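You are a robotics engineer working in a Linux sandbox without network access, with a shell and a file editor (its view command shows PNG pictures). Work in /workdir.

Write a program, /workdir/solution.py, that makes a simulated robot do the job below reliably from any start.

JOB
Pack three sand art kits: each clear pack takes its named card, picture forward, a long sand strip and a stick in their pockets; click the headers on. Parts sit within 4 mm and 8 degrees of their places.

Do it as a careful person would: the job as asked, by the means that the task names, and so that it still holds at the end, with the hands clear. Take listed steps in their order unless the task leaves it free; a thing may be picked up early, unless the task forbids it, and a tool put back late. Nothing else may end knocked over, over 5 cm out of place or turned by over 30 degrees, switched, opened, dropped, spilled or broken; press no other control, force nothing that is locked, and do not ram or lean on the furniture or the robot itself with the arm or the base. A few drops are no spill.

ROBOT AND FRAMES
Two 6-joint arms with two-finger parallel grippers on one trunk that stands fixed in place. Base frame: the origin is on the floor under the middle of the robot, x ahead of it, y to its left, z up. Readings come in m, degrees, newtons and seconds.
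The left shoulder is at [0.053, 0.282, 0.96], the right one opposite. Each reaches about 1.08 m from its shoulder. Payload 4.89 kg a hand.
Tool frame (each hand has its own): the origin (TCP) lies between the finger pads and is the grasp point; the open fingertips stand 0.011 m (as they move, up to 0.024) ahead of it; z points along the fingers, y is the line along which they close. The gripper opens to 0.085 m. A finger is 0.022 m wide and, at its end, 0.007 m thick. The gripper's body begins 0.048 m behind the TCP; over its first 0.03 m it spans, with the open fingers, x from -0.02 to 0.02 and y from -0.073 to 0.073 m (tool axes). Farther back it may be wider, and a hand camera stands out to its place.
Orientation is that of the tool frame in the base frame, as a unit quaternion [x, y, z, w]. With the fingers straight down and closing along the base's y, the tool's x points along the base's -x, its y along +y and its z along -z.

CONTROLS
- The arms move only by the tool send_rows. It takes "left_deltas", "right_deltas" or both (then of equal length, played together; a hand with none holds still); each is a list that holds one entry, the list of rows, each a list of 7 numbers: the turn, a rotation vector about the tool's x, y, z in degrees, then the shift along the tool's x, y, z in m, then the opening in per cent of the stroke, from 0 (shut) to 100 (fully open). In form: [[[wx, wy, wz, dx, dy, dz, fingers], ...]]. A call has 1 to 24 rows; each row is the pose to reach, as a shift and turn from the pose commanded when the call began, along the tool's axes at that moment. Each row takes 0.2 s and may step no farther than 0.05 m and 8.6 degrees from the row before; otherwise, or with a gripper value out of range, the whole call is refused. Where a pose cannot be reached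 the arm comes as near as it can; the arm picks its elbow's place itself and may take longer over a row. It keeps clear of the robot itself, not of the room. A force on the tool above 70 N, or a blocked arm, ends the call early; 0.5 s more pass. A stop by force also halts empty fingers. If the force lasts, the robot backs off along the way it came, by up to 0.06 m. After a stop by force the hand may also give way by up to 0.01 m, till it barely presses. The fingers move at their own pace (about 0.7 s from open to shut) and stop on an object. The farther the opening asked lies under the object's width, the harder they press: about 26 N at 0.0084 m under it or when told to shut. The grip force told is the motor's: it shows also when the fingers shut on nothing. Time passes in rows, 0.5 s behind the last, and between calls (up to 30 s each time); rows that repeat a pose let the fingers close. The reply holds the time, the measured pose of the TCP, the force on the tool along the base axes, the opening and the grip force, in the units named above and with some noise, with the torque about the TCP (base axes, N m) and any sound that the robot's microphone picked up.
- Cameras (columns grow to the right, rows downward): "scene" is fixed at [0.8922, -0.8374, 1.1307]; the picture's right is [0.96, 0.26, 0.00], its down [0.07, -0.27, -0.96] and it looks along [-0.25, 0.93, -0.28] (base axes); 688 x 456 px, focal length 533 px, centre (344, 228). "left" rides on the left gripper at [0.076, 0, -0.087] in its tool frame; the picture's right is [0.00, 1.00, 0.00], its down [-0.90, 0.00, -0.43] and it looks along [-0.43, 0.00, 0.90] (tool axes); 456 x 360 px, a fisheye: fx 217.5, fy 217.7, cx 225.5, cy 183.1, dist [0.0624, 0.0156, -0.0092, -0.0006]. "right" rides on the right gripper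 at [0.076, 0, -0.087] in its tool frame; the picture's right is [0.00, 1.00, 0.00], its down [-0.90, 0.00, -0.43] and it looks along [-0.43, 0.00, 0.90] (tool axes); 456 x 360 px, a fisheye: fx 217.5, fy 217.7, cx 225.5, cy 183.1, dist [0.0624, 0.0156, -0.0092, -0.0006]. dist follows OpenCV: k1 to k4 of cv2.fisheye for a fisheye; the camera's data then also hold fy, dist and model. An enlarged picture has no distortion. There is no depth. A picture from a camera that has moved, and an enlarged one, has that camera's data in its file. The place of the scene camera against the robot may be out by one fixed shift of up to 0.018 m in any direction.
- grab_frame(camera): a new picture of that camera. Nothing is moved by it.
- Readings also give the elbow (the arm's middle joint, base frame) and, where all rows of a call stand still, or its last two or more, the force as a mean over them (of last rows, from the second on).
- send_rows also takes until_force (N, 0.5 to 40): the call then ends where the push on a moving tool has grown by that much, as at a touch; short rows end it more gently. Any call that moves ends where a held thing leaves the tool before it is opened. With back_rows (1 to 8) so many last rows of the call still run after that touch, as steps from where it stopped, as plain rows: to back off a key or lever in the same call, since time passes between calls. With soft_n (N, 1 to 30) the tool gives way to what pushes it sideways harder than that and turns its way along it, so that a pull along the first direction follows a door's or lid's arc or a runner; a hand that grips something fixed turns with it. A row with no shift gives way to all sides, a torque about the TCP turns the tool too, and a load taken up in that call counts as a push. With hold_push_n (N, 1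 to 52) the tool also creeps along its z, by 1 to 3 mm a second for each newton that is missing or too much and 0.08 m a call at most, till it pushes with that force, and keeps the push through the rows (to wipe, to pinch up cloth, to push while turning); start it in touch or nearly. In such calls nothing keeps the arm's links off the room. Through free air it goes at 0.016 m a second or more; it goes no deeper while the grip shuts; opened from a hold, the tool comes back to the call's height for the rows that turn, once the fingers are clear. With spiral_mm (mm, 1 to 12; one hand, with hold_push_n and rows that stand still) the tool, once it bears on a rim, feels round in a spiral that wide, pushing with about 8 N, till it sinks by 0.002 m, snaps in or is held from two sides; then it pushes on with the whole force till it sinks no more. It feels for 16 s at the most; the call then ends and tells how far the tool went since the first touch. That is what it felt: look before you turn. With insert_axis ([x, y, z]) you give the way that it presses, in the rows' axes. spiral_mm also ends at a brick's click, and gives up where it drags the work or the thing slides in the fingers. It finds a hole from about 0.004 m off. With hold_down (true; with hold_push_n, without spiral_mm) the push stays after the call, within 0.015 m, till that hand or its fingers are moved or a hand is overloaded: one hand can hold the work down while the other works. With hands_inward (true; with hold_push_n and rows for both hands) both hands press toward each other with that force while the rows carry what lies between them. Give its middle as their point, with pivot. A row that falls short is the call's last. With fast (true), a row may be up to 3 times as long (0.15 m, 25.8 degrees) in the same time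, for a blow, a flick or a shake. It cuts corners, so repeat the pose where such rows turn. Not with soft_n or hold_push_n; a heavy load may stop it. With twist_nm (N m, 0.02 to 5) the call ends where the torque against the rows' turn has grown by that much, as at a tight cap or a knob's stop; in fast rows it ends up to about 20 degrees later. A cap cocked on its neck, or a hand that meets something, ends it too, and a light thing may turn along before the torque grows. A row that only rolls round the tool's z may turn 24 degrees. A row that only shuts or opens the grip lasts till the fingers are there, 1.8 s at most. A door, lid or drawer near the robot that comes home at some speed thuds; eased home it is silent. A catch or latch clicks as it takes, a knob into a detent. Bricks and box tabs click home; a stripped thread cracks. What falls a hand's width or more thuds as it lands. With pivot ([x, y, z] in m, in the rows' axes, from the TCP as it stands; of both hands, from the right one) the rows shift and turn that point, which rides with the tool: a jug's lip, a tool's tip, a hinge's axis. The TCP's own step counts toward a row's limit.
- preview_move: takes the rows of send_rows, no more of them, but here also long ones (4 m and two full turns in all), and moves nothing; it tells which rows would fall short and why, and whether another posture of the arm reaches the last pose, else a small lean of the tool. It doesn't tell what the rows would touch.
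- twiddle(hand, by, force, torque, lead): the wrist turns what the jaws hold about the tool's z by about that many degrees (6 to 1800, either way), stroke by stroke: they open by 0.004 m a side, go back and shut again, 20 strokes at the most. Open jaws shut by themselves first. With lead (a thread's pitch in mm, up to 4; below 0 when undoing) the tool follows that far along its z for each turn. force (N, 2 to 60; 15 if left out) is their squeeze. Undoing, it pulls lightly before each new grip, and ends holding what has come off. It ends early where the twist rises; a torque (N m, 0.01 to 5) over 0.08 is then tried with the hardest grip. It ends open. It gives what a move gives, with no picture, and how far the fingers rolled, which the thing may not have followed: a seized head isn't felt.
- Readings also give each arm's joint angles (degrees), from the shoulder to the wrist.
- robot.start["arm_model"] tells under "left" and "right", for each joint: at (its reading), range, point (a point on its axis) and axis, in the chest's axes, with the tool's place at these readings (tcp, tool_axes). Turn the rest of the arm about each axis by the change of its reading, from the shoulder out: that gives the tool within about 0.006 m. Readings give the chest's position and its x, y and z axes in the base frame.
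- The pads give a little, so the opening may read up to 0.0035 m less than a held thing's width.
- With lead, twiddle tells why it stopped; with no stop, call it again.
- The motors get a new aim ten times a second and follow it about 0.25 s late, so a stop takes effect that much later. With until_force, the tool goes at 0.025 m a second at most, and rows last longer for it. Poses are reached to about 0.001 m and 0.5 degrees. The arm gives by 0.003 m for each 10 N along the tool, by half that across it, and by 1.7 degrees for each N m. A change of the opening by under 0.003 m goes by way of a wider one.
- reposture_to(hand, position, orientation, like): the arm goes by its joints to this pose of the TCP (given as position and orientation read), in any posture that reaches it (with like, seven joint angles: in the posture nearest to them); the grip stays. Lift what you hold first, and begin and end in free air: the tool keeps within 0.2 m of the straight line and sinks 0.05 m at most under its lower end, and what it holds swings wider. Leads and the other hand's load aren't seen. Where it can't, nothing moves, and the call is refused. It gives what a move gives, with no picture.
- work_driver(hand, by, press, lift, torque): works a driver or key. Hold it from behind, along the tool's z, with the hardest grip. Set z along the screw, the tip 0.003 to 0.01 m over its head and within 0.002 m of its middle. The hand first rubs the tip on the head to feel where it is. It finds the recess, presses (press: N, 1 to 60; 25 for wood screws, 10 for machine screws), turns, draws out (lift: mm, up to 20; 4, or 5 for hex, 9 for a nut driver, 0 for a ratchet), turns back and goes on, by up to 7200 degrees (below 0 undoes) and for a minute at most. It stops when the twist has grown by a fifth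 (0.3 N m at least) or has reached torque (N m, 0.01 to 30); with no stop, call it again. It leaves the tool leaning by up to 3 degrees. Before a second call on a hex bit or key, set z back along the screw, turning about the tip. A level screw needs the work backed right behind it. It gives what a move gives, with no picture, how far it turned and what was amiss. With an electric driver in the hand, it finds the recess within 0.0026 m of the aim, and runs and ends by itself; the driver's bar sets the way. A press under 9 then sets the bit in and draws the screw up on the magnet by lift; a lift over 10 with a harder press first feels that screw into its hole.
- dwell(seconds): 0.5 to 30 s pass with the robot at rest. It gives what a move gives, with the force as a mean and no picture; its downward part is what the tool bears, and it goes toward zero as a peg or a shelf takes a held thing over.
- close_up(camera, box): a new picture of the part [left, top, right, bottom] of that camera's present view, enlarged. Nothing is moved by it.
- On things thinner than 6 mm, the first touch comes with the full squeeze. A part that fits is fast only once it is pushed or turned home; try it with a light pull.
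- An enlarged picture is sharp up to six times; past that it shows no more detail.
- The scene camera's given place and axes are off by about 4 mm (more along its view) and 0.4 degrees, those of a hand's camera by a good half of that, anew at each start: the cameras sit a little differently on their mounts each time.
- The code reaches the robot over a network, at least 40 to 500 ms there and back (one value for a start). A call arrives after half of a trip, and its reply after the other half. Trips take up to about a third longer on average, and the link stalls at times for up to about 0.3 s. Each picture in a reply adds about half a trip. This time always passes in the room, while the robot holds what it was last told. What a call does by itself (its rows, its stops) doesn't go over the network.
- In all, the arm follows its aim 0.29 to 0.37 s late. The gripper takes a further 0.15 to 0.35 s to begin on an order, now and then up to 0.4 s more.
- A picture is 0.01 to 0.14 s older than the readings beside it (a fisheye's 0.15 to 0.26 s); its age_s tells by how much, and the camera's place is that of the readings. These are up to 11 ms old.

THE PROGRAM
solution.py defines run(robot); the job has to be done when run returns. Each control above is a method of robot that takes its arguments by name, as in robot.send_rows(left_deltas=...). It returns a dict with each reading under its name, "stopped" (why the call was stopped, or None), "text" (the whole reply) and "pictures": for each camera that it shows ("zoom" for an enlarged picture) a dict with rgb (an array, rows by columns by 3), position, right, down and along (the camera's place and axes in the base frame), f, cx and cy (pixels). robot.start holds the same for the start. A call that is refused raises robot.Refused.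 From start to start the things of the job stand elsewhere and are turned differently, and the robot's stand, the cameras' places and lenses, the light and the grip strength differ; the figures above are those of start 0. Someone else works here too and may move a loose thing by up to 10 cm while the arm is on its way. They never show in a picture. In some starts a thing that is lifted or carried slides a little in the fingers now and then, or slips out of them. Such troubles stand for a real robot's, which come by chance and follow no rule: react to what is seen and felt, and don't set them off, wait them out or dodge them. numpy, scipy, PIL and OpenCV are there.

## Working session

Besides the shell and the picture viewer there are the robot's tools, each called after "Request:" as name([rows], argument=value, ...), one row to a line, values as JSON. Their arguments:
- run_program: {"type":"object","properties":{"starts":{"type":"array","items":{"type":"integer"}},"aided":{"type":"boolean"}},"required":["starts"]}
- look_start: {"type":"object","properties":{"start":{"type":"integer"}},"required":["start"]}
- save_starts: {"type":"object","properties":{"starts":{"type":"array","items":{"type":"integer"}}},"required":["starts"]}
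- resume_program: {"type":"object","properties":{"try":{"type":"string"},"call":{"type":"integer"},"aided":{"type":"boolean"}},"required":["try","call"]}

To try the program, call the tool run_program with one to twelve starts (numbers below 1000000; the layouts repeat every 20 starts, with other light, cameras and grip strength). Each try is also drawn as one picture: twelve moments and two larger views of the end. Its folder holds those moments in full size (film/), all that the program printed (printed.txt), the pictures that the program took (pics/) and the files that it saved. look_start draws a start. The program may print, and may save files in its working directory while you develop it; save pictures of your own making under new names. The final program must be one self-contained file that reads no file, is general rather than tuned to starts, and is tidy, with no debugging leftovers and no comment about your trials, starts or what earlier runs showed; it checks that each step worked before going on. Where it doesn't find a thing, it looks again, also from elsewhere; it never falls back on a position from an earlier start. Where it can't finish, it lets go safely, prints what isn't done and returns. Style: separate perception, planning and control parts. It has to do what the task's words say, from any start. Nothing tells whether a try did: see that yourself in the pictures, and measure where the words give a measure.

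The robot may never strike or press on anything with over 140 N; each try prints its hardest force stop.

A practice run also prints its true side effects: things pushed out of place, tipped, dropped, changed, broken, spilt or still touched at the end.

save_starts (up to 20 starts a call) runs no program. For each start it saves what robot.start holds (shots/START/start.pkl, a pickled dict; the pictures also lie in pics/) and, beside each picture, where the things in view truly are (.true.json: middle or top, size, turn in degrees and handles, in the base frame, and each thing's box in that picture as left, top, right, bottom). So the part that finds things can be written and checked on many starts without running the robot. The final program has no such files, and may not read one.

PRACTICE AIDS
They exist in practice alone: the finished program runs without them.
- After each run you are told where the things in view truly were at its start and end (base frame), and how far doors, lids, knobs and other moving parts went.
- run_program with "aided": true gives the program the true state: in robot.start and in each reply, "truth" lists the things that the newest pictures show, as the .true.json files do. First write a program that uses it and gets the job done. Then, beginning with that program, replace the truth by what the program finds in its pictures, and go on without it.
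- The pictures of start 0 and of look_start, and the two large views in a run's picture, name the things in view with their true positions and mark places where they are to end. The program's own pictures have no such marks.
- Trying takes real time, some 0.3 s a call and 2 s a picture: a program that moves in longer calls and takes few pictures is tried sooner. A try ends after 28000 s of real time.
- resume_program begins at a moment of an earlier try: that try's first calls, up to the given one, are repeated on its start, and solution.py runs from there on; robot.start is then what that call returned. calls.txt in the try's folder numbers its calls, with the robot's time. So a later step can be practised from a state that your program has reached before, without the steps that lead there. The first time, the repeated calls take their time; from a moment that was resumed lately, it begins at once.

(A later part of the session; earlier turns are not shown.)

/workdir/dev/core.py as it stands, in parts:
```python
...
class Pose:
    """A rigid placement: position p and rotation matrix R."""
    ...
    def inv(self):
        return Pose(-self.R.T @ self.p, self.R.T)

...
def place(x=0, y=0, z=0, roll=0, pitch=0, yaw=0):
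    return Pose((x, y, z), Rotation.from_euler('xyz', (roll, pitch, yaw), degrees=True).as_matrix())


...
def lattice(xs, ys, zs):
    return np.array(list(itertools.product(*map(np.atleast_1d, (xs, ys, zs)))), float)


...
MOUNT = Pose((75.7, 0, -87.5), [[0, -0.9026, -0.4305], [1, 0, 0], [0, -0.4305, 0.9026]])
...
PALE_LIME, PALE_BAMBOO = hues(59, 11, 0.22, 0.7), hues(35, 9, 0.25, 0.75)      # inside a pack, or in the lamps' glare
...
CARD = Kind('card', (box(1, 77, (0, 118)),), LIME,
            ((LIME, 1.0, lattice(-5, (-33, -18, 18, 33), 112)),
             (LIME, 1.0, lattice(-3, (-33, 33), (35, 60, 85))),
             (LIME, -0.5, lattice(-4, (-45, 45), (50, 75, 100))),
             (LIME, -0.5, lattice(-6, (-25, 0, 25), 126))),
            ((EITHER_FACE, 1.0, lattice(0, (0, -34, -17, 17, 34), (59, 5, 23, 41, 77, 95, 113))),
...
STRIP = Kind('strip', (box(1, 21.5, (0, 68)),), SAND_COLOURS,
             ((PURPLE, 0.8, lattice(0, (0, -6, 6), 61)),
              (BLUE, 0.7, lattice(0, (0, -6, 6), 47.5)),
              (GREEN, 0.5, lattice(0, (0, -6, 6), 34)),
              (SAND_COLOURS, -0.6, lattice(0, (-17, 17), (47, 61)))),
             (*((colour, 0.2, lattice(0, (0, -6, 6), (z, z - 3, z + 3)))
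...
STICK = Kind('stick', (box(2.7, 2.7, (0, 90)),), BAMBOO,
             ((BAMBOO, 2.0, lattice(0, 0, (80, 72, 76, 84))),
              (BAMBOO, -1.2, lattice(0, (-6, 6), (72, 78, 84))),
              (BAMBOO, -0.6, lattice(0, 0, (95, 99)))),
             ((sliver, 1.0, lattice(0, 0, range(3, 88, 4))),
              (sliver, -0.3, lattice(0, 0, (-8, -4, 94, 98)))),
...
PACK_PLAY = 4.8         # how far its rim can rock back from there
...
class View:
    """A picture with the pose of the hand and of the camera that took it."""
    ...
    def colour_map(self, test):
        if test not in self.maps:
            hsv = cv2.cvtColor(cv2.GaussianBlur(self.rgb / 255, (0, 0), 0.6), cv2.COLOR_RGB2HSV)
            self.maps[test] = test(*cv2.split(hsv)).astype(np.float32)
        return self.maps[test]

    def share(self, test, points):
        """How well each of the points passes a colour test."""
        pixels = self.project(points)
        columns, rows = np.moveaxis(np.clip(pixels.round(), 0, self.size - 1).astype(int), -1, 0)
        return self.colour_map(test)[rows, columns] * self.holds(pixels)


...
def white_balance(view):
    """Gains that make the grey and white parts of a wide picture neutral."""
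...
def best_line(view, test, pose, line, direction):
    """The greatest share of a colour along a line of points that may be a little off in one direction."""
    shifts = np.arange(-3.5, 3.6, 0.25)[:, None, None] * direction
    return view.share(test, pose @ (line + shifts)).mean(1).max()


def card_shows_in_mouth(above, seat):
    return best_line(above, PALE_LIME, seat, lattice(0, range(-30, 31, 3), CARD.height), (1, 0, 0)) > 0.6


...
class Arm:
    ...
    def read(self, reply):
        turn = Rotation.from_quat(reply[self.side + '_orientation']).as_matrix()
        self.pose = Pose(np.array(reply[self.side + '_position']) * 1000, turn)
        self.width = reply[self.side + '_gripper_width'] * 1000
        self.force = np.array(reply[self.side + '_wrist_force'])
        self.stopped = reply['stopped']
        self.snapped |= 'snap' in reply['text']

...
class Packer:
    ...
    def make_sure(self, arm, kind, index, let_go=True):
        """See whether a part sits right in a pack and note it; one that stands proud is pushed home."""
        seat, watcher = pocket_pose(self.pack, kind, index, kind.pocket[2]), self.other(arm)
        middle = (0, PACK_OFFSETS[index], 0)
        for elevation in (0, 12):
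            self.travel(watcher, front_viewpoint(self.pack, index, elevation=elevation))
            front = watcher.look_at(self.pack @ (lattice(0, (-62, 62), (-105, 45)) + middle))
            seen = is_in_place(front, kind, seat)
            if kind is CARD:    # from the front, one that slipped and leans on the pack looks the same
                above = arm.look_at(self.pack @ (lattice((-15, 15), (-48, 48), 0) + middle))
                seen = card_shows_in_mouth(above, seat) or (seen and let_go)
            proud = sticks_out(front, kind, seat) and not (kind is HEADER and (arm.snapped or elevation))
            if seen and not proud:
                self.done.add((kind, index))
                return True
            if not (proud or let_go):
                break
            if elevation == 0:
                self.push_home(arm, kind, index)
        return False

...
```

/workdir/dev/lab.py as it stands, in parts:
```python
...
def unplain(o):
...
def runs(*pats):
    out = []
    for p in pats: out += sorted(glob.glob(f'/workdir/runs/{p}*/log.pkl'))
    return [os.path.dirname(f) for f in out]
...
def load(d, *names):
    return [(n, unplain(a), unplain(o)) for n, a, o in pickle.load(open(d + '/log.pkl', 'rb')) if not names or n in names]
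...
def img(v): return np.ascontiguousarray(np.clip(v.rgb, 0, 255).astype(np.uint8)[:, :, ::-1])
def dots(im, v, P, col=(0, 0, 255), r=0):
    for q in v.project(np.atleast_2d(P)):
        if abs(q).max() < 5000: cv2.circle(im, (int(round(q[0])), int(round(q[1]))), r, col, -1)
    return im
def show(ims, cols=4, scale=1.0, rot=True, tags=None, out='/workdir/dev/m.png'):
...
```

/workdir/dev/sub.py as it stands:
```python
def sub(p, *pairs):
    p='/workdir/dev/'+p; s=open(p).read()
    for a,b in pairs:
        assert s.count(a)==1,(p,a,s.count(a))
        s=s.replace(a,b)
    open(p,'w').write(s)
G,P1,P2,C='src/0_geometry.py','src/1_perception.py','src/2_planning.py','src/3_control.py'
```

View /workdir/dev/m.png

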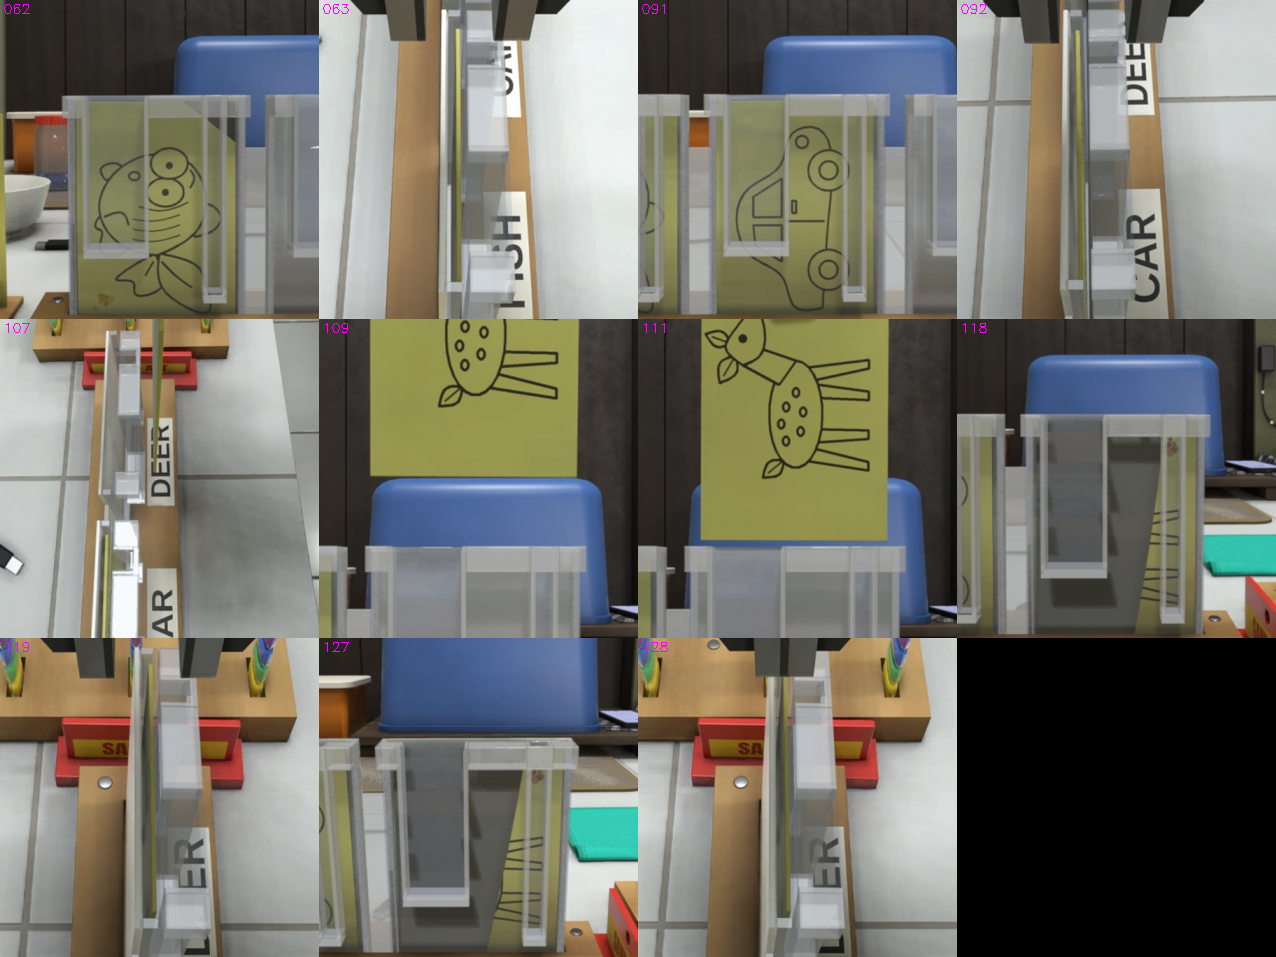

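```bash
cd /workdir/dev; ls ../runs | sed 's/_start.*//' | uniq -c | tail -22; cat spy.py | head -70; sed -n 92,104p src/0_geometry.py; grep -n "^def pocket_pose" -A8 src/2_planning.py; grep -n "^CARD = " -A8 src/0_geometry.py
```

```text
     10 030
     10 031
      1 032
      1 033
     12 034
      8 035
      3 036
      2 037
      4 038
      6 039
     12 040
      4 041
     12 042
     10 043
      8 044
      8 045
      8 046
     12 047
      1 048
     10 049
     10 050
     12 051
SPY = ['camera_mount', 'spot_stand', 'measure_stand', 'spot_parts', 'measure_parts', 'measure_header', 'measure_pack', 'measure_across', 'measure_rim', 'measure_along', 'name_prints', 'is_in_place', 'spot_fallen', 'measure_fallen', 'read_card']
SAID = []
CLOCK = [0, 0]
def say(*a):
    SAID.append(f'{CLOCK[0]:.0f} ' + ' '.join(str(np.round(x, 1)) if isinstance(x, (np.ndarray, float)) else str(x) for x in a))
    open('said.txt', 'w').write('\n'.join(SAID) + '\n')
def after(cls, name):
    def deco(hook):
        f = getattr(cls, name)
        def g(self, *a, **k):
            out = f(self, *a, **k)
            hook(self, out, *a, **k)
            return out
        setattr(cls, name, g)
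    return deco
@after(Arm, 'read')
def _(self, out, reply):
    CLOCK[0] = reply['clock']
    extra = [l for l in reply['text'].split('\n') if l.strip() and not l.startswith(('left_', 'right_', 'left joints', 'right joints', 'chest', 'clock'))]
    if extra and reply['clock']: say('    !', self.side, self.pose.p, self.width, ' | '.join(extra)[:130])
@after(Arm, 'move')
def _(self, ok, *g, **k):
    if not ok: say('    short', self.side, self.pose.coords(), g[-1].coords())
@after(Arm, 'grip')
def _(self, out, o):
    if o == 0: say('  grip', self.width, self.force)
@after(Packer, 'choose')
def _(self, out, kind, index):
    if out[1]: say('choose', kind.name, index, round(out[1].cost), np.round(self.waiting[kind][out[0]].coords()).astype(int).tolist())
@after(Packer, 'survey')
def _(self, out, arm, kind, turn):
    say('survey', kind.name, turn, {k: np.round(v.coords()[[0, 1, 5]]).tolist() for k, v in out.items()})
@after(Packer, 'line_up')
def _(self, held, arm, kind, index, old, nudge):
    say('  lined', nudge, held and (pocket_pose(self.pack, kind, index, 0).inv() @ arm.pose @ held).coords(), 'slid', held and (old.inv() @ held).coords(), 'pack', (self.stand.inv() @ self.pack).coords()[[0, 5]])
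@after(Packer, 'sink')
def _(self, out, arm, held, depth, force, pace):
    say('  sink', float(depth), float(self.depth(arm, held)), arm.force, 'x', (self.pack.inv() @ arm.pose @ held).p[0])
@after(Packer, 'fetch')
def _(self, out, *a):
    if not out: say('  FETCH FAILED')
@after(Packer, 'put_back')
def _(self, out, *a):
    say('  PUT BACK')
@after(Arm, 'holds')
def _(self, out, width):
    if not out: say('  NOT HELD', self.side, width, self.pose.p, self.width)
@after(Packer, 'make_sure')
def _(self, out, arm, kind, index, let_go=True):
    say('  sure' if out else '  NOT SURE', kind.name, index)
@after(Packer, 'push_home')
def _(self, out, *a):
    say('  PUSHED HOME')
def rel(P, p): return np.round(P.stand.inv() @ p).astype(int).tolist()
@after(Packer, 'look_for_strays')
def _(self, out, kind, spot, reach, doubt):
    say('  strays', kind.name, rel(self, spot), reach, len(out[0]), [rel(self, r @ kind.middle) for r in out[1]])
@after(Packer, 'search')
def _(self, out, kind):
    out = out and out[0]
    say('SEARCH', kind.name, out and rel(self, out @ kind.middle), out and Rotation.from_matrix(out.R).as_euler('ZYZ', degrees=True))
@after(Packer, 'choose_pinch')
def _(self, out, kind, part):
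    arm, pick = out
    say('PINCH PLAN', arm and arm.side, pick and round(pick.cost), pick and pick.width, pick and pick.grasp.coords())
@after(Arm, 'take')
def _(self, out, pick, **k):
    say('  take', self.side, out, 'off', pick.grasp.inv() @ self.pose.p, self.width, self.force)
@after(Packer, 'identify')
def _(self, out, arm, pinch):
    return np.clip((value - zero) / (one - zero), 0, 1)


def hues(centre, spread, least, most=1.0):
    """A colour test that gives 0 to 1 from hue (degrees), saturation and value."""
    def test(hue, saturation, value):
        off = np.abs((hue - centre + 180) % 360 - 180)
        return (ramp(off, spread + 7, spread) * ramp(saturation, least - 0.12, least)
                * ramp(saturation, most + 0.12, most) * ramp(value, 0.06, 0.12))
    return test


def either(*tests):
146:def pocket_pose(pack, kind, index, height, across=0.0, along=0.0):
147-    """The pose of a part that stands in line with its pocket, its foot that high over the rim."""
148-    return pack @ place(kind.pocket[0] + across, kind.pocket[1] + PACK_OFFSETS[index] + along, height)
149-
150-
151-def waiting_pose(pack, kind, index):
152-    """Where a part is held to be measured: over the rim's front, so that the back boards show behind it."""
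153-    return pocket_pose(pack, kind, index, 25, -13 - kind.pocket[0])
154-
176:CARD = Kind('card', (box(1, 77, (0, 118)),), LIME,
177-            ((LIME, 1.0, lattice(-5, (-33, -18, 18, 33), 112)),
178-             (LIME, 1.0, lattice(-3, (-33, 33), (35, 60, 85))),
179-             (LIME, -0.5, lattice(-4, (-45, 45), (50, 75, 100))),
180-             (LIME, -0.5, lattice(-6, (-25, 0, 25), 126))),
181-            ((EITHER_FACE, 1.0, lattice(0, (0, -34, -17, 17, 34), (59, 5, 23, 41, 77, 95, 113))),
182-             (EITHER_FACE, -0.5, lattice(0, (-44, 44), range(5, 114, 18))),
183-             (EITHER_FACE, -0.5, lattice(0, range(-34, 35, 17), (-6, 124)))),
184-            clear=0.72, rest=90, foot=5, play=(8, 6, 1.5, 1, 5, 12), thickness=1, bite=20, pocket=(5.4, 0, -121))
```

```bash
cd /workdir/dev; cat > gather_cards.py <<'E'
from lab import *
from multiprocessing import Pool
def one(d):
    try: L = pickle.load(open(d + '/log.pkl', 'rb'))
    except Exception as e: return []
    return [(d, n, a, o) for n, a, o in L if n in ('is_in_place', 'card_shows_in_mouth')]
ds = runs('034','040','042','044','045','046','047','048','049','050')
with Pool(4) as p: R = sum(p.map(one, ds), [])
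pickle.dump(R, open('checks.pkl','wb')); print(len(ds), len(R))
E
time python gather_cards.py; nproc
```

```text
90 742
2
real	0m8.932s
user	0m1.124s
sys	0m2.440s
```

```bash
cd /workdir/dev; cat > an_cards.py <<'E'
from lab import *
R = pickle.load(open('checks.pkl','rb'))
rows=[]; others={}
for d,n,a,o in R:
    if n!='is_in_place': continue
    a=unplain(a)
    kind=[x for x in a if isinstance(x,Kind)][0]; seat=[x for x in a if isinstance(x,Pose)][0]
    vs=[x for x in a if isinstance(x,View)]
    front=[v for v in vs if abs(v.camera.R[2,2])<0.5]; above=[v for v in vs if abs(v.camera.R[2,2])>=0.5]
    if kind is CARD:
        f=front and front[0].share(PALE_LIME, seat @ lattice(0, range(-18, 1, 3), range(35, 100, 4))).mean()
        w=front and front[0].share(PALE_LIME, seat @ lattice(0, range(-33, 34, 3), range(20, 110, 4))).mean()
        m=above and best_line(above[0], PALE_LIME, seat, lattice(0, range(-30, 31, 3), CARD.height), (1, 0, 0))
        rows.append((d[-14:], f if front else np.nan, w if front else np.nan, m if above else np.nan, o, front, above))
    elif front:
        front=front[0]
        if kind is STRIP: s=np.mean([front.share(test, seat @ points).mean() for test, weight, points in kind.probes if weight > 0])
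        elif kind is STICK: s=best_line(front, PALE_BAMBOO, seat, lattice(0, 0, range(45, 80, 3)), (0, 1, 0))
        else: continue
        others.setdefault(kind.name,[]).append((round(float(s),2),d[-14:]))
print(len(rows))
for k,v in others.items(): print(k,len(v),sorted(v)[:12])
F=sorted([r for r in rows if r[5]],key=lambda r:r[1]); print(len(F))
for r in F[:12]: print(r[:5])
A=sorted([r for r in rows if r[6]],key=lambda r:r[3]); print(len(A))
for r in A[:8]: print(r[:5])
show([r[5][0] for r in F[:8]]+[r[6][0] for r in A[:4]],scale=0.6,tags=[r[0] for r in F[:8]+A[:4]])
E
python an_cards.py
```

```text
193
strip 206 [(0.83, 'ns/034_start64'), (0.94, 's/047_start127'), (0.96, 'ns/040_start73'), (0.97, 'ns/042_start86'), (0.97, 's/050_start730'), (0.98, 's/047_start129'), (0.98, 's/049_start713'), (1.0, 'ns/034_start58'), (1.0, 'ns/034_start58'), (1.0, 'ns/034_start58'), (1.0, 'ns/034_start59'), (1.0, 'ns/034_start59')]
stick 182 [(1.0, 'ns/034_start58'), (1.0, 'ns/034_start58'), (1.0, 'ns/034_start58'), (1.0, 'ns/034_start59'), (1.0, 'ns/034_start59'), (1.0, 'ns/034_start59'), (1.0, 'ns/034_start60'), (1.0, 'ns/034_start60'), (1.0, 'ns/034_start60'), (1.0, 'ns/034_start61'), (1.0, 'ns/034_start61'), (1.0, 'ns/034_start61')]
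193
('s/049_start717', np.float32(0.0), np.float32(0.0), np.float32(1.0), np.True_)
('s/047_start128', np.float32(0.0039693024), np.float32(0.0014402071), np.float32(1.0), np.True_)
('ns/042_start85', np.float32(0.012258261), np.float32(0.026489455), np.float32(1.0), np.True_)
('ns/034_start60', np.float32(0.06518976), np.float32(0.14482449), np.float32(1.0), np.True_)
('ns/034_start65', np.float32(0.072305895), np.float32(0.074210204), nan, np.True_)
('ns/040_start77', np.float32(0.15047354), np.float32(0.06748032), np.float32(1.0), np.True_)
('ns/034_start62', np.float32(0.15357442), np.float32(0.11876546), np.float32(1.0), np.True_)
('s/047_start124', np.float32(0.16860226), np.float32(0.09416355), np.float32(1.0), np.True_)
('s/047_start121', np.float32(0.17395003), np.float32(0.104280375), np.float32(1.0), np.True_)
('s/049_start700', np.float32(0.20939311), np.float32(0.30962852), nan, np.True_)
('ns/040_start73', np.float32(0.28535476), np.float32(0.13103777), np.float32(1.0), np.True_)
('s/050_start727', np.float32(0.32586062), np.float32(0.24284033), nan, np.False_)
176
('s/049_start703', np.float32(0.9901694), np.float32(0.7779641), np.float32(0.43365905), np.False_)
('s/049_start703', np.float32(0.99653476), np.float32(0.7632248), np.float32(0.44086075), np.False_)
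('s/047_start128', np.float32(0.9961275), np.float32(0.80226606), np.float32(0.9861632), np.True_)
('ns/034_start67', np.float32(0.9954943), np.float32(0.7930065), np.float32(0.99432975), np.True_)
('ns/034_start69', np.float32(0.998771), np.float32(0.79450434), np.float32(0.99972236), np.True_)
('ns/034_start58', np.float32(0.98368293), np.float32(0.80453444), np.float32(1.0), np.True_)
('ns/034_start58', np.float32(0.9977106), np.float32(0.8008815), np.float32(1.0), np.True_)
('ns/034_start58', np.float32(1.0), np.float32(0.7315772), np.float32(1.0), np.True_)
```

View /workdir/dev/m.png

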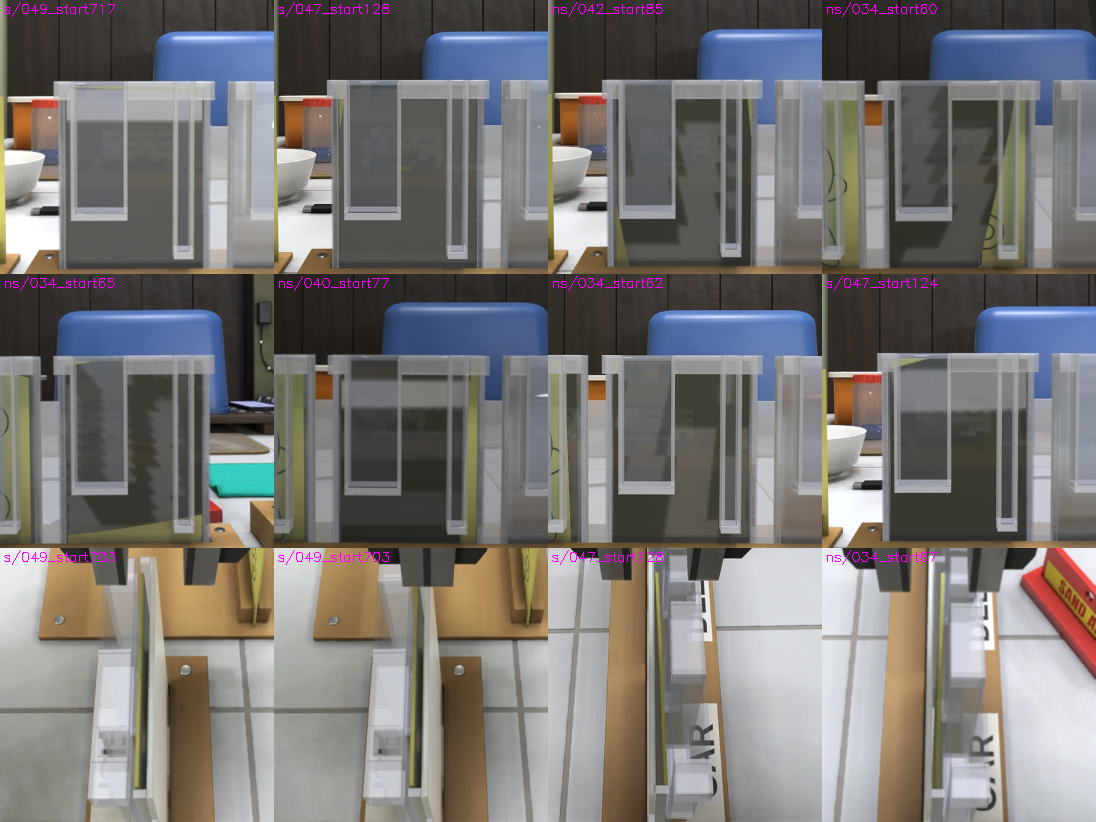

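```bash
cd /workdir/dev; cat > an2.py <<'E'
from lab import *
from PIL import Image
R = pickle.load(open('checks.pkl','rb'))
def fileview(d,k,bal):
    pic=json.load(open(f'{d}/pics/{k}.json')); pic['rgb']=np.array(Image.open(f'{d}/pics/{k}.png').convert('RGB'))
    axes=np.c_[pic['right'],pic['down'],pic['along']]
    cam=Pose(np.array(pic['position'])*1000,Rotation.from_matrix(axes).as_matrix())
    return View(pic,cam@MOUNT.inv(),MOUNT,bal)
d='/workdir/runs/051_start138'
bal=white_balance(fileview(d,'002_left',np.ones(3)))
cases=[(fileview(d,k+'_zoom',bal),place(810.5,-32,771),'138') for k in ('119','128')]
for dd,n,a,o in R:
    a=unplain(a)
    if not any(x is CARD for x in a): continue
    seat=[x for x in a if isinstance(x,Pose)][0]
    cases+= [(v,seat,dd[-12:]) for v in a if isinstance(v,View) and abs(v.camera.R[2,2])>=0.5]
if __name__=='__main__':
    print(bal)
    ims=[]
    for v,seat,t in cases:
        m=best_line(v, PALE_LIME, seat, lattice(0, range(-30, 31, 3), CARD.height), (1, 0, 0))
        if m<0.9 or t=='138':
            print(t,m,seat.inv()@v.camera.p)
            shifts = np.arange(-6, 6.1, 0.5)[:, None, None] * (1,0,0)
            print((v.share(PALE_LIME, seat @ (lattice(0, range(-36, 37, 3), CARD.height) + shifts))*9).astype(int)[::1].max(0))
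            im=img(v); dots(im,v,seat@lattice((-3.5,3.5),range(-30,31,3),CARD.height),r=1)
            ims+=[im,(v.colour_map(PALE_LIME)*255).astype(np.uint8)]
    show(ims[:2]+ims[4:6],cols=2,scale=1.2)
E
python an2.py
```

```text
[1.02 1.   1.04]
138 0.021611601 [ -0.4  84.3 278.8]
[9 9 9 9 9 9 9 9 9 9 9 9 9 9 9 9 9 9 9 9 9 9 9 9 9]
138 0.0109827295 [ -1.1  83.7 278.4]
[9 9 9 9 9 9 9 9 9 9 9 9 9 9 9 9 9 9 9 9 9 9 9 9 9]
049_start703 0.43365905 [  1.52 -82.72 276.54]
[9 9 9 9 9 9 9 9 9 9 9 9 9 9 9 9 9 9 9 9 9 9 9 9 9]
049_start703 0.44086075 [  0.93 -83.   275.34]
[9 9 9 9 9 9 9 9 9 9 9 9 9 9 9 9 9 9 9 9 9 9 9 0 0]
```

View /workdir/dev/m.png

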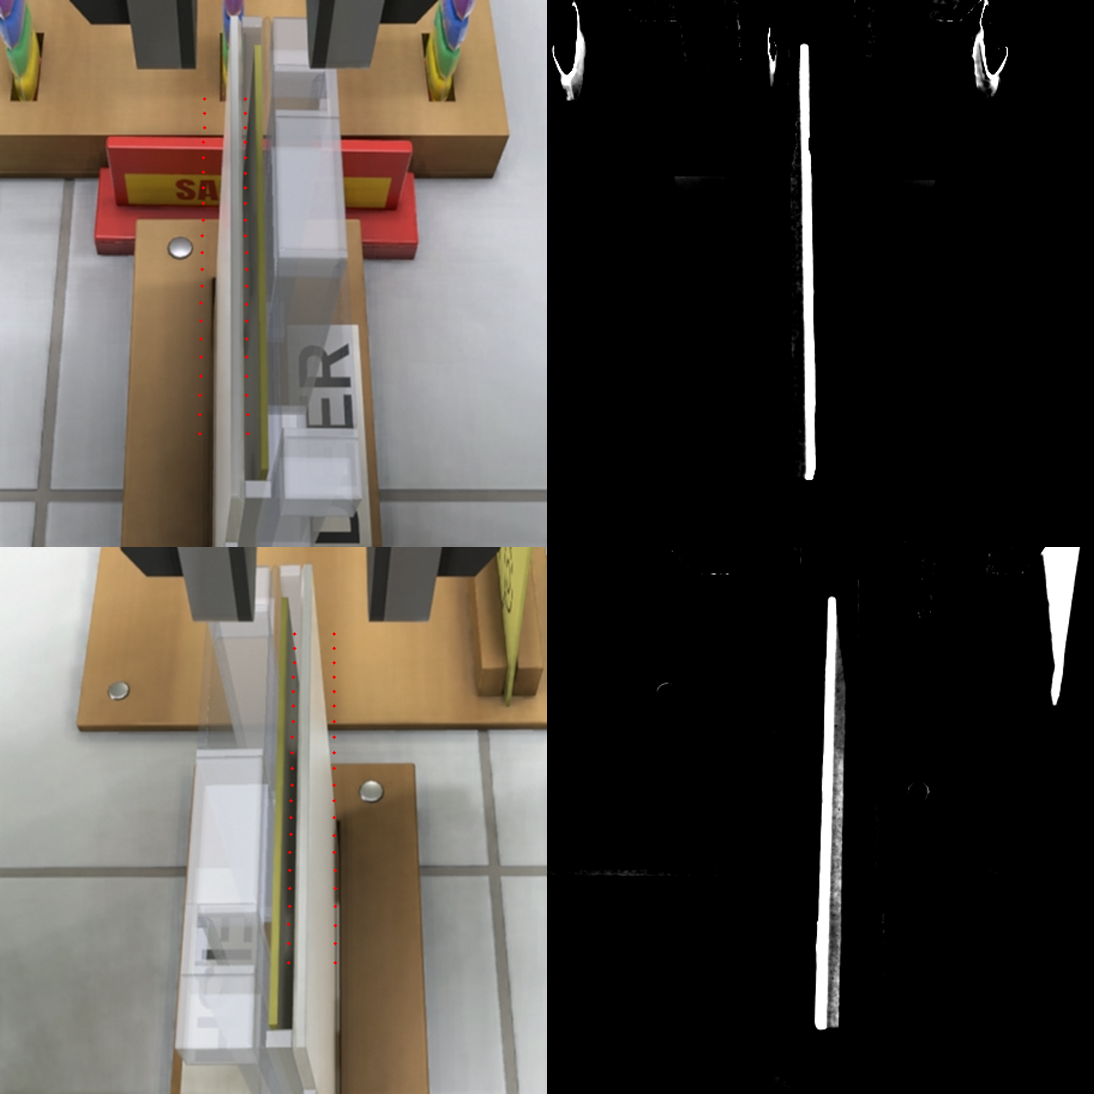

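```bash
cd /workdir/dev; cat > an3.py <<'E'
from an2 import *
xs=np.arange(-16,16.1,0.25)
out=[]
for v,seat,t in cases:
    s=v.share(PALE_LIME, seat @ (lattice(0, range(-30, 31, 3), CARD.height) + xs[:,None,None]*(1,0,0))).mean(1)
    good=xs[s>0.6]
    out.append((np.median(good) if len(good) else np.nan, s.max()))
out=np.array(out); print(len(out), np.sort(out[:,0])[[0,1,2,3,4,5,6,8,10,-10,-8,-6,-4,-3,-2,-1]], out[:,1].min())
E
python an3.py; cat ../runs/0{34,40,42,47}_*/said.txt | grep lined | sed 's/.*pack \[ *//' | awk '{print int($1+100.5)-100}' | sort -n | uniq -c; grep -n "PACK_ROCK\|^PACKS\|^PACK_IN_STAND\|^STAND" src/0_geometry.py; grep -n "def measure_pack" -A28 src/1_perception.py; grep -n "best_line" src/*.py
```

```text
178 [-5.88 -5.88 -5.25 -5.12 -3.12 -3.   -2.88 -2.75 -2.62 -0.62 -0.38 -0.25  0.12  0.5   0.62  3.38] 0.9861631989479065
      1 -10
      3 -6
     90 -5
    195 -4
    185 -3
     89 -2
     11 -1
      3 0
      5 1
      2 2
      1 3
      1 4
      2 6
      1 7
      1 8
      1 9
      1 10
      2 11
221:STAND_HEIGHT = 27.0
223:STAND = box((-29, 33), 318, (-STAND_HEIGHT, 0))
232:STAND_PROBES = ((WOOD, 0.2, lattice(-17, (48, 40, 57), 0)),
247:PACK_IN_STAND = place(-3.4, 0, 104.8, pitch=-2)
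249:PACK_ROCK_RADIUS = 116.0
251:PACKS = box(22, 282, (-126, 0))
372:def measure_pack(view, stand, uncovered):
373-    """From above: the pack's place across its slot, by the top edge of the uncovered back boards; None if unclear."""
374-    boards = [BACK_BOARD + (0, PACK_OFFSETS[index], 0) for index in uncovered]
375-    halfway = stand @ place(x=PACK_PLAY / 2) @ PACK_IN_STAND
376-    seen, support = fit([view], boards, halfway, (PACK_PLAY / 2 + 3.5, 0, 0, 0, 0, 0.6), NOT_WOOD,
377-                        lambda p: (p[:, 2] == 0) & (p[:, 0] == BACK_BOARD[1, 0]))
378-    return seen if support > 0.15 else None
379-
380-
381-def measure_across(view, kind, part):
382-    """From the holding hand: a held part's pose, put right in the direction in which the fingers close."""
383-    spans = {HEADER: (2, 0, 0, 0, 0, 1.5), CARD: (1.5, 0, 0, 0, 1, 0)}.get(kind, (1.5, 0, 0, 0, 0, 0))
384-    boxes = (STRIP_PILLOWS,) if kind is STRIP else kind.boxes
385-    seen, support = fit([view], boxes, part, spans, kind.colour, lambda p: p[:, 2] < 0.55 * kind.height)
386-    return seen if support > 0.2 else part
387-
388-
389-def measure_rim(view, pack):
390-    """From the front: the pack's place along its slot and its height; None if unclear."""
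391-    seen, support = fit([view], [RIM + (0, y, 0) for y in PACK_OFFSETS], pack, (1.5, 4, 3, 0.3, 0, 0), pale)
392-    return seen if support > 0.3 else None
393-
394-
395-def measure_along(view, kind, part):
396-    """From the front: a held part's pose, put right in the plane of the finger pads; None if it is not there."""
397-    seen, support = fit([view], kind.boxes, part, (0, 12, 14, 12, 0, 0), kind.colour,
398-                        lambda p: p[:, 2] < kind.height - kind.bite - 6)
399-    if support < 0.3:
400-        return None
src/1_perception.py:409:def best_line(view, test, pose, line, direction):
src/1_perception.py:416:    return best_line(above, PALE_LIME, seat, lattice(0, range(-30, 31, 3), CARD.height), (1, 0, 0)) > 0.6
src/1_perception.py:426:        return best_line(front, PALE_BAMBOO, seat, lattice(0, 0, range(45, 80, 3)), (0, 1, 0)) > 0.6
src/1_perception.py:434:    return best_line(front, PURPLE if kind is STRIP else kind.colour, seat, over_rim, (0, 1, 0)) > 0.5
```

```bash
cd /workdir/dev; grep -n "PACK_PLAY =" src/*.py; cat > e99.py <<'E'
exec(open('sub.py').read())
sub(P1,
('''def best_line(view, test, pose, line, direction):
    """The greatest share of a colour along a line of points that may be a little off in one direction."""
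    shifts = np.arange(-3.5, 3.6, 0.25)[:, None, None] * direction
''','''def best_line(view, test, pose, line, direction, span=(-3.5, 3.5)):
    """The greatest share of a colour along a line of points that may be off in one direction, within the span."""
    shifts = np.arange(span[0], span[1] + 0.1, 0.25)[:, None, None] * direction
'''),
('''def card_shows_in_mouth(above, seat):
    return best_line(above, PALE_LIME, seat, lattice(0, range(-30, 31, 3), CARD.height), (1, 0, 0)) > 0.6
''','''def card_shows_in_mouth(above, seat, guided):
    """Whether a card's top edge shows from above.

    One that was guided in may have rocked the pack by its whole play; one that fell may just as well lean on it outside.
    """
    span = (-PACK_PLAY - 2, PACK_PLAY) if guided else (-8, 3)
    return best_line(above, PALE_LIME, seat, lattice(0, range(-30, 31, 3), CARD.height), (1, 0, 0), span) > 0.6
'''))
sub(C, ('card_shows_in_mouth(above, seat) or', 'card_shows_in_mouth(above, seat, let_go) or'))
E
python e99.py && cat > an4.py <<'E'
from an2 import *
print(sum(card_shows_in_mouth(v,s,True) for v,s,t in cases), sum(card_shows_in_mouth(v,s,False) for v,s,t in cases), len(cases))
E
python an4.py; diff -r src src_v9; cat build.sh
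```

```text
src/0_geometry.py:248:PACK_PLAY = 4.8         # how far its rim can rock back from there
178 178 178
diff -r src/1_perception.py src_v9/1_perception.py
409,411c409,411
< def best_line(view, test, pose, line, direction, span=(-3.5, 3.5)):
<     """The greatest share of a colour along a line of points that may be off in one direction, within the span."""
<     shifts = np.arange(span[0], span[1] + 0.1, 0.25)[:, None, None] * direction
---
> def best_line(view, test, pose, line, direction):
>     """The greatest share of a colour along a line of points that may be a little off in one direction."""
>     shifts = np.arange(-3.5, 3.6, 0.25)[:, None, None] * direction
415,421c415,416
< def card_shows_in_mouth(above, seat, guided):
<     """Whether a card's top edge shows from above.
< 
<     One that was guided in may have rocked the pack by its whole play; one that fell may just as well lean on it outside.
<     """
<     span = (-PACK_PLAY - 2, PACK_PLAY) if guided else (-8, 3)
<     return best_line(above, PALE_LIME, seat, lattice(0, range(-30, 31, 3), CARD.height), (1, 0, 0), span) > 0.6
---
> def card_shows_in_mouth(above, seat):
>     return best_line(above, PALE_LIME, seat, lattice(0, range(-30, 31, 3), CARD.height), (1, 0, 0)) > 0.6
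diff -r src/3_control.py src_v9/3_control.py
461c461
<                 seen = card_shows_in_mouth(above, seat, let_go) or (seen and let_go)
---
>                 seen = card_shows_in_mouth(above, seat) or (seen and let_go)
#!/bin/bash
# build.sh [extra files...]  -> solution.py ; "build.sh final" gives the core alone
cd /workdir/dev
cat src/*.py > core.py
if [ "$1" = final ]; then cp core.py ../solution.py; else cat core.py "$@" wrap.py > ../solution.py; fi
python3 -m py_compile ../solution.py && wc -l ../solution.py
```

```bash
cd /workdir/dev; sed -i 's/span = (-PACK_PLAY - 2, PACK_PLAY) if guided else (-8, 3)/span = (-10, 10) if guided else (-8, 3)/' src/1_perception.py && python an4.py && ./build.sh final && cp -r src src_v10 && grep -n "def card_shows_in_mouth" -A8 ../solution.py
```

```text
178 178 178
1836 ../solution.py
677:def card_shows_in_mouth(above, seat, guided):
678-    """Whether a card's top edge shows from above.
679-
680-    One that was guided in may have rocked the pack by its whole play; one that fell may just as well lean on it outside.
681-    """
682-    span = (-10, 10) if guided else (-8, 3)
683-    return best_line(above, PALE_LIME, seat, lattice(0, range(-30, 31, 3), CARD.height), (1, 0, 0), span) > 0.6
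684-
685-
```

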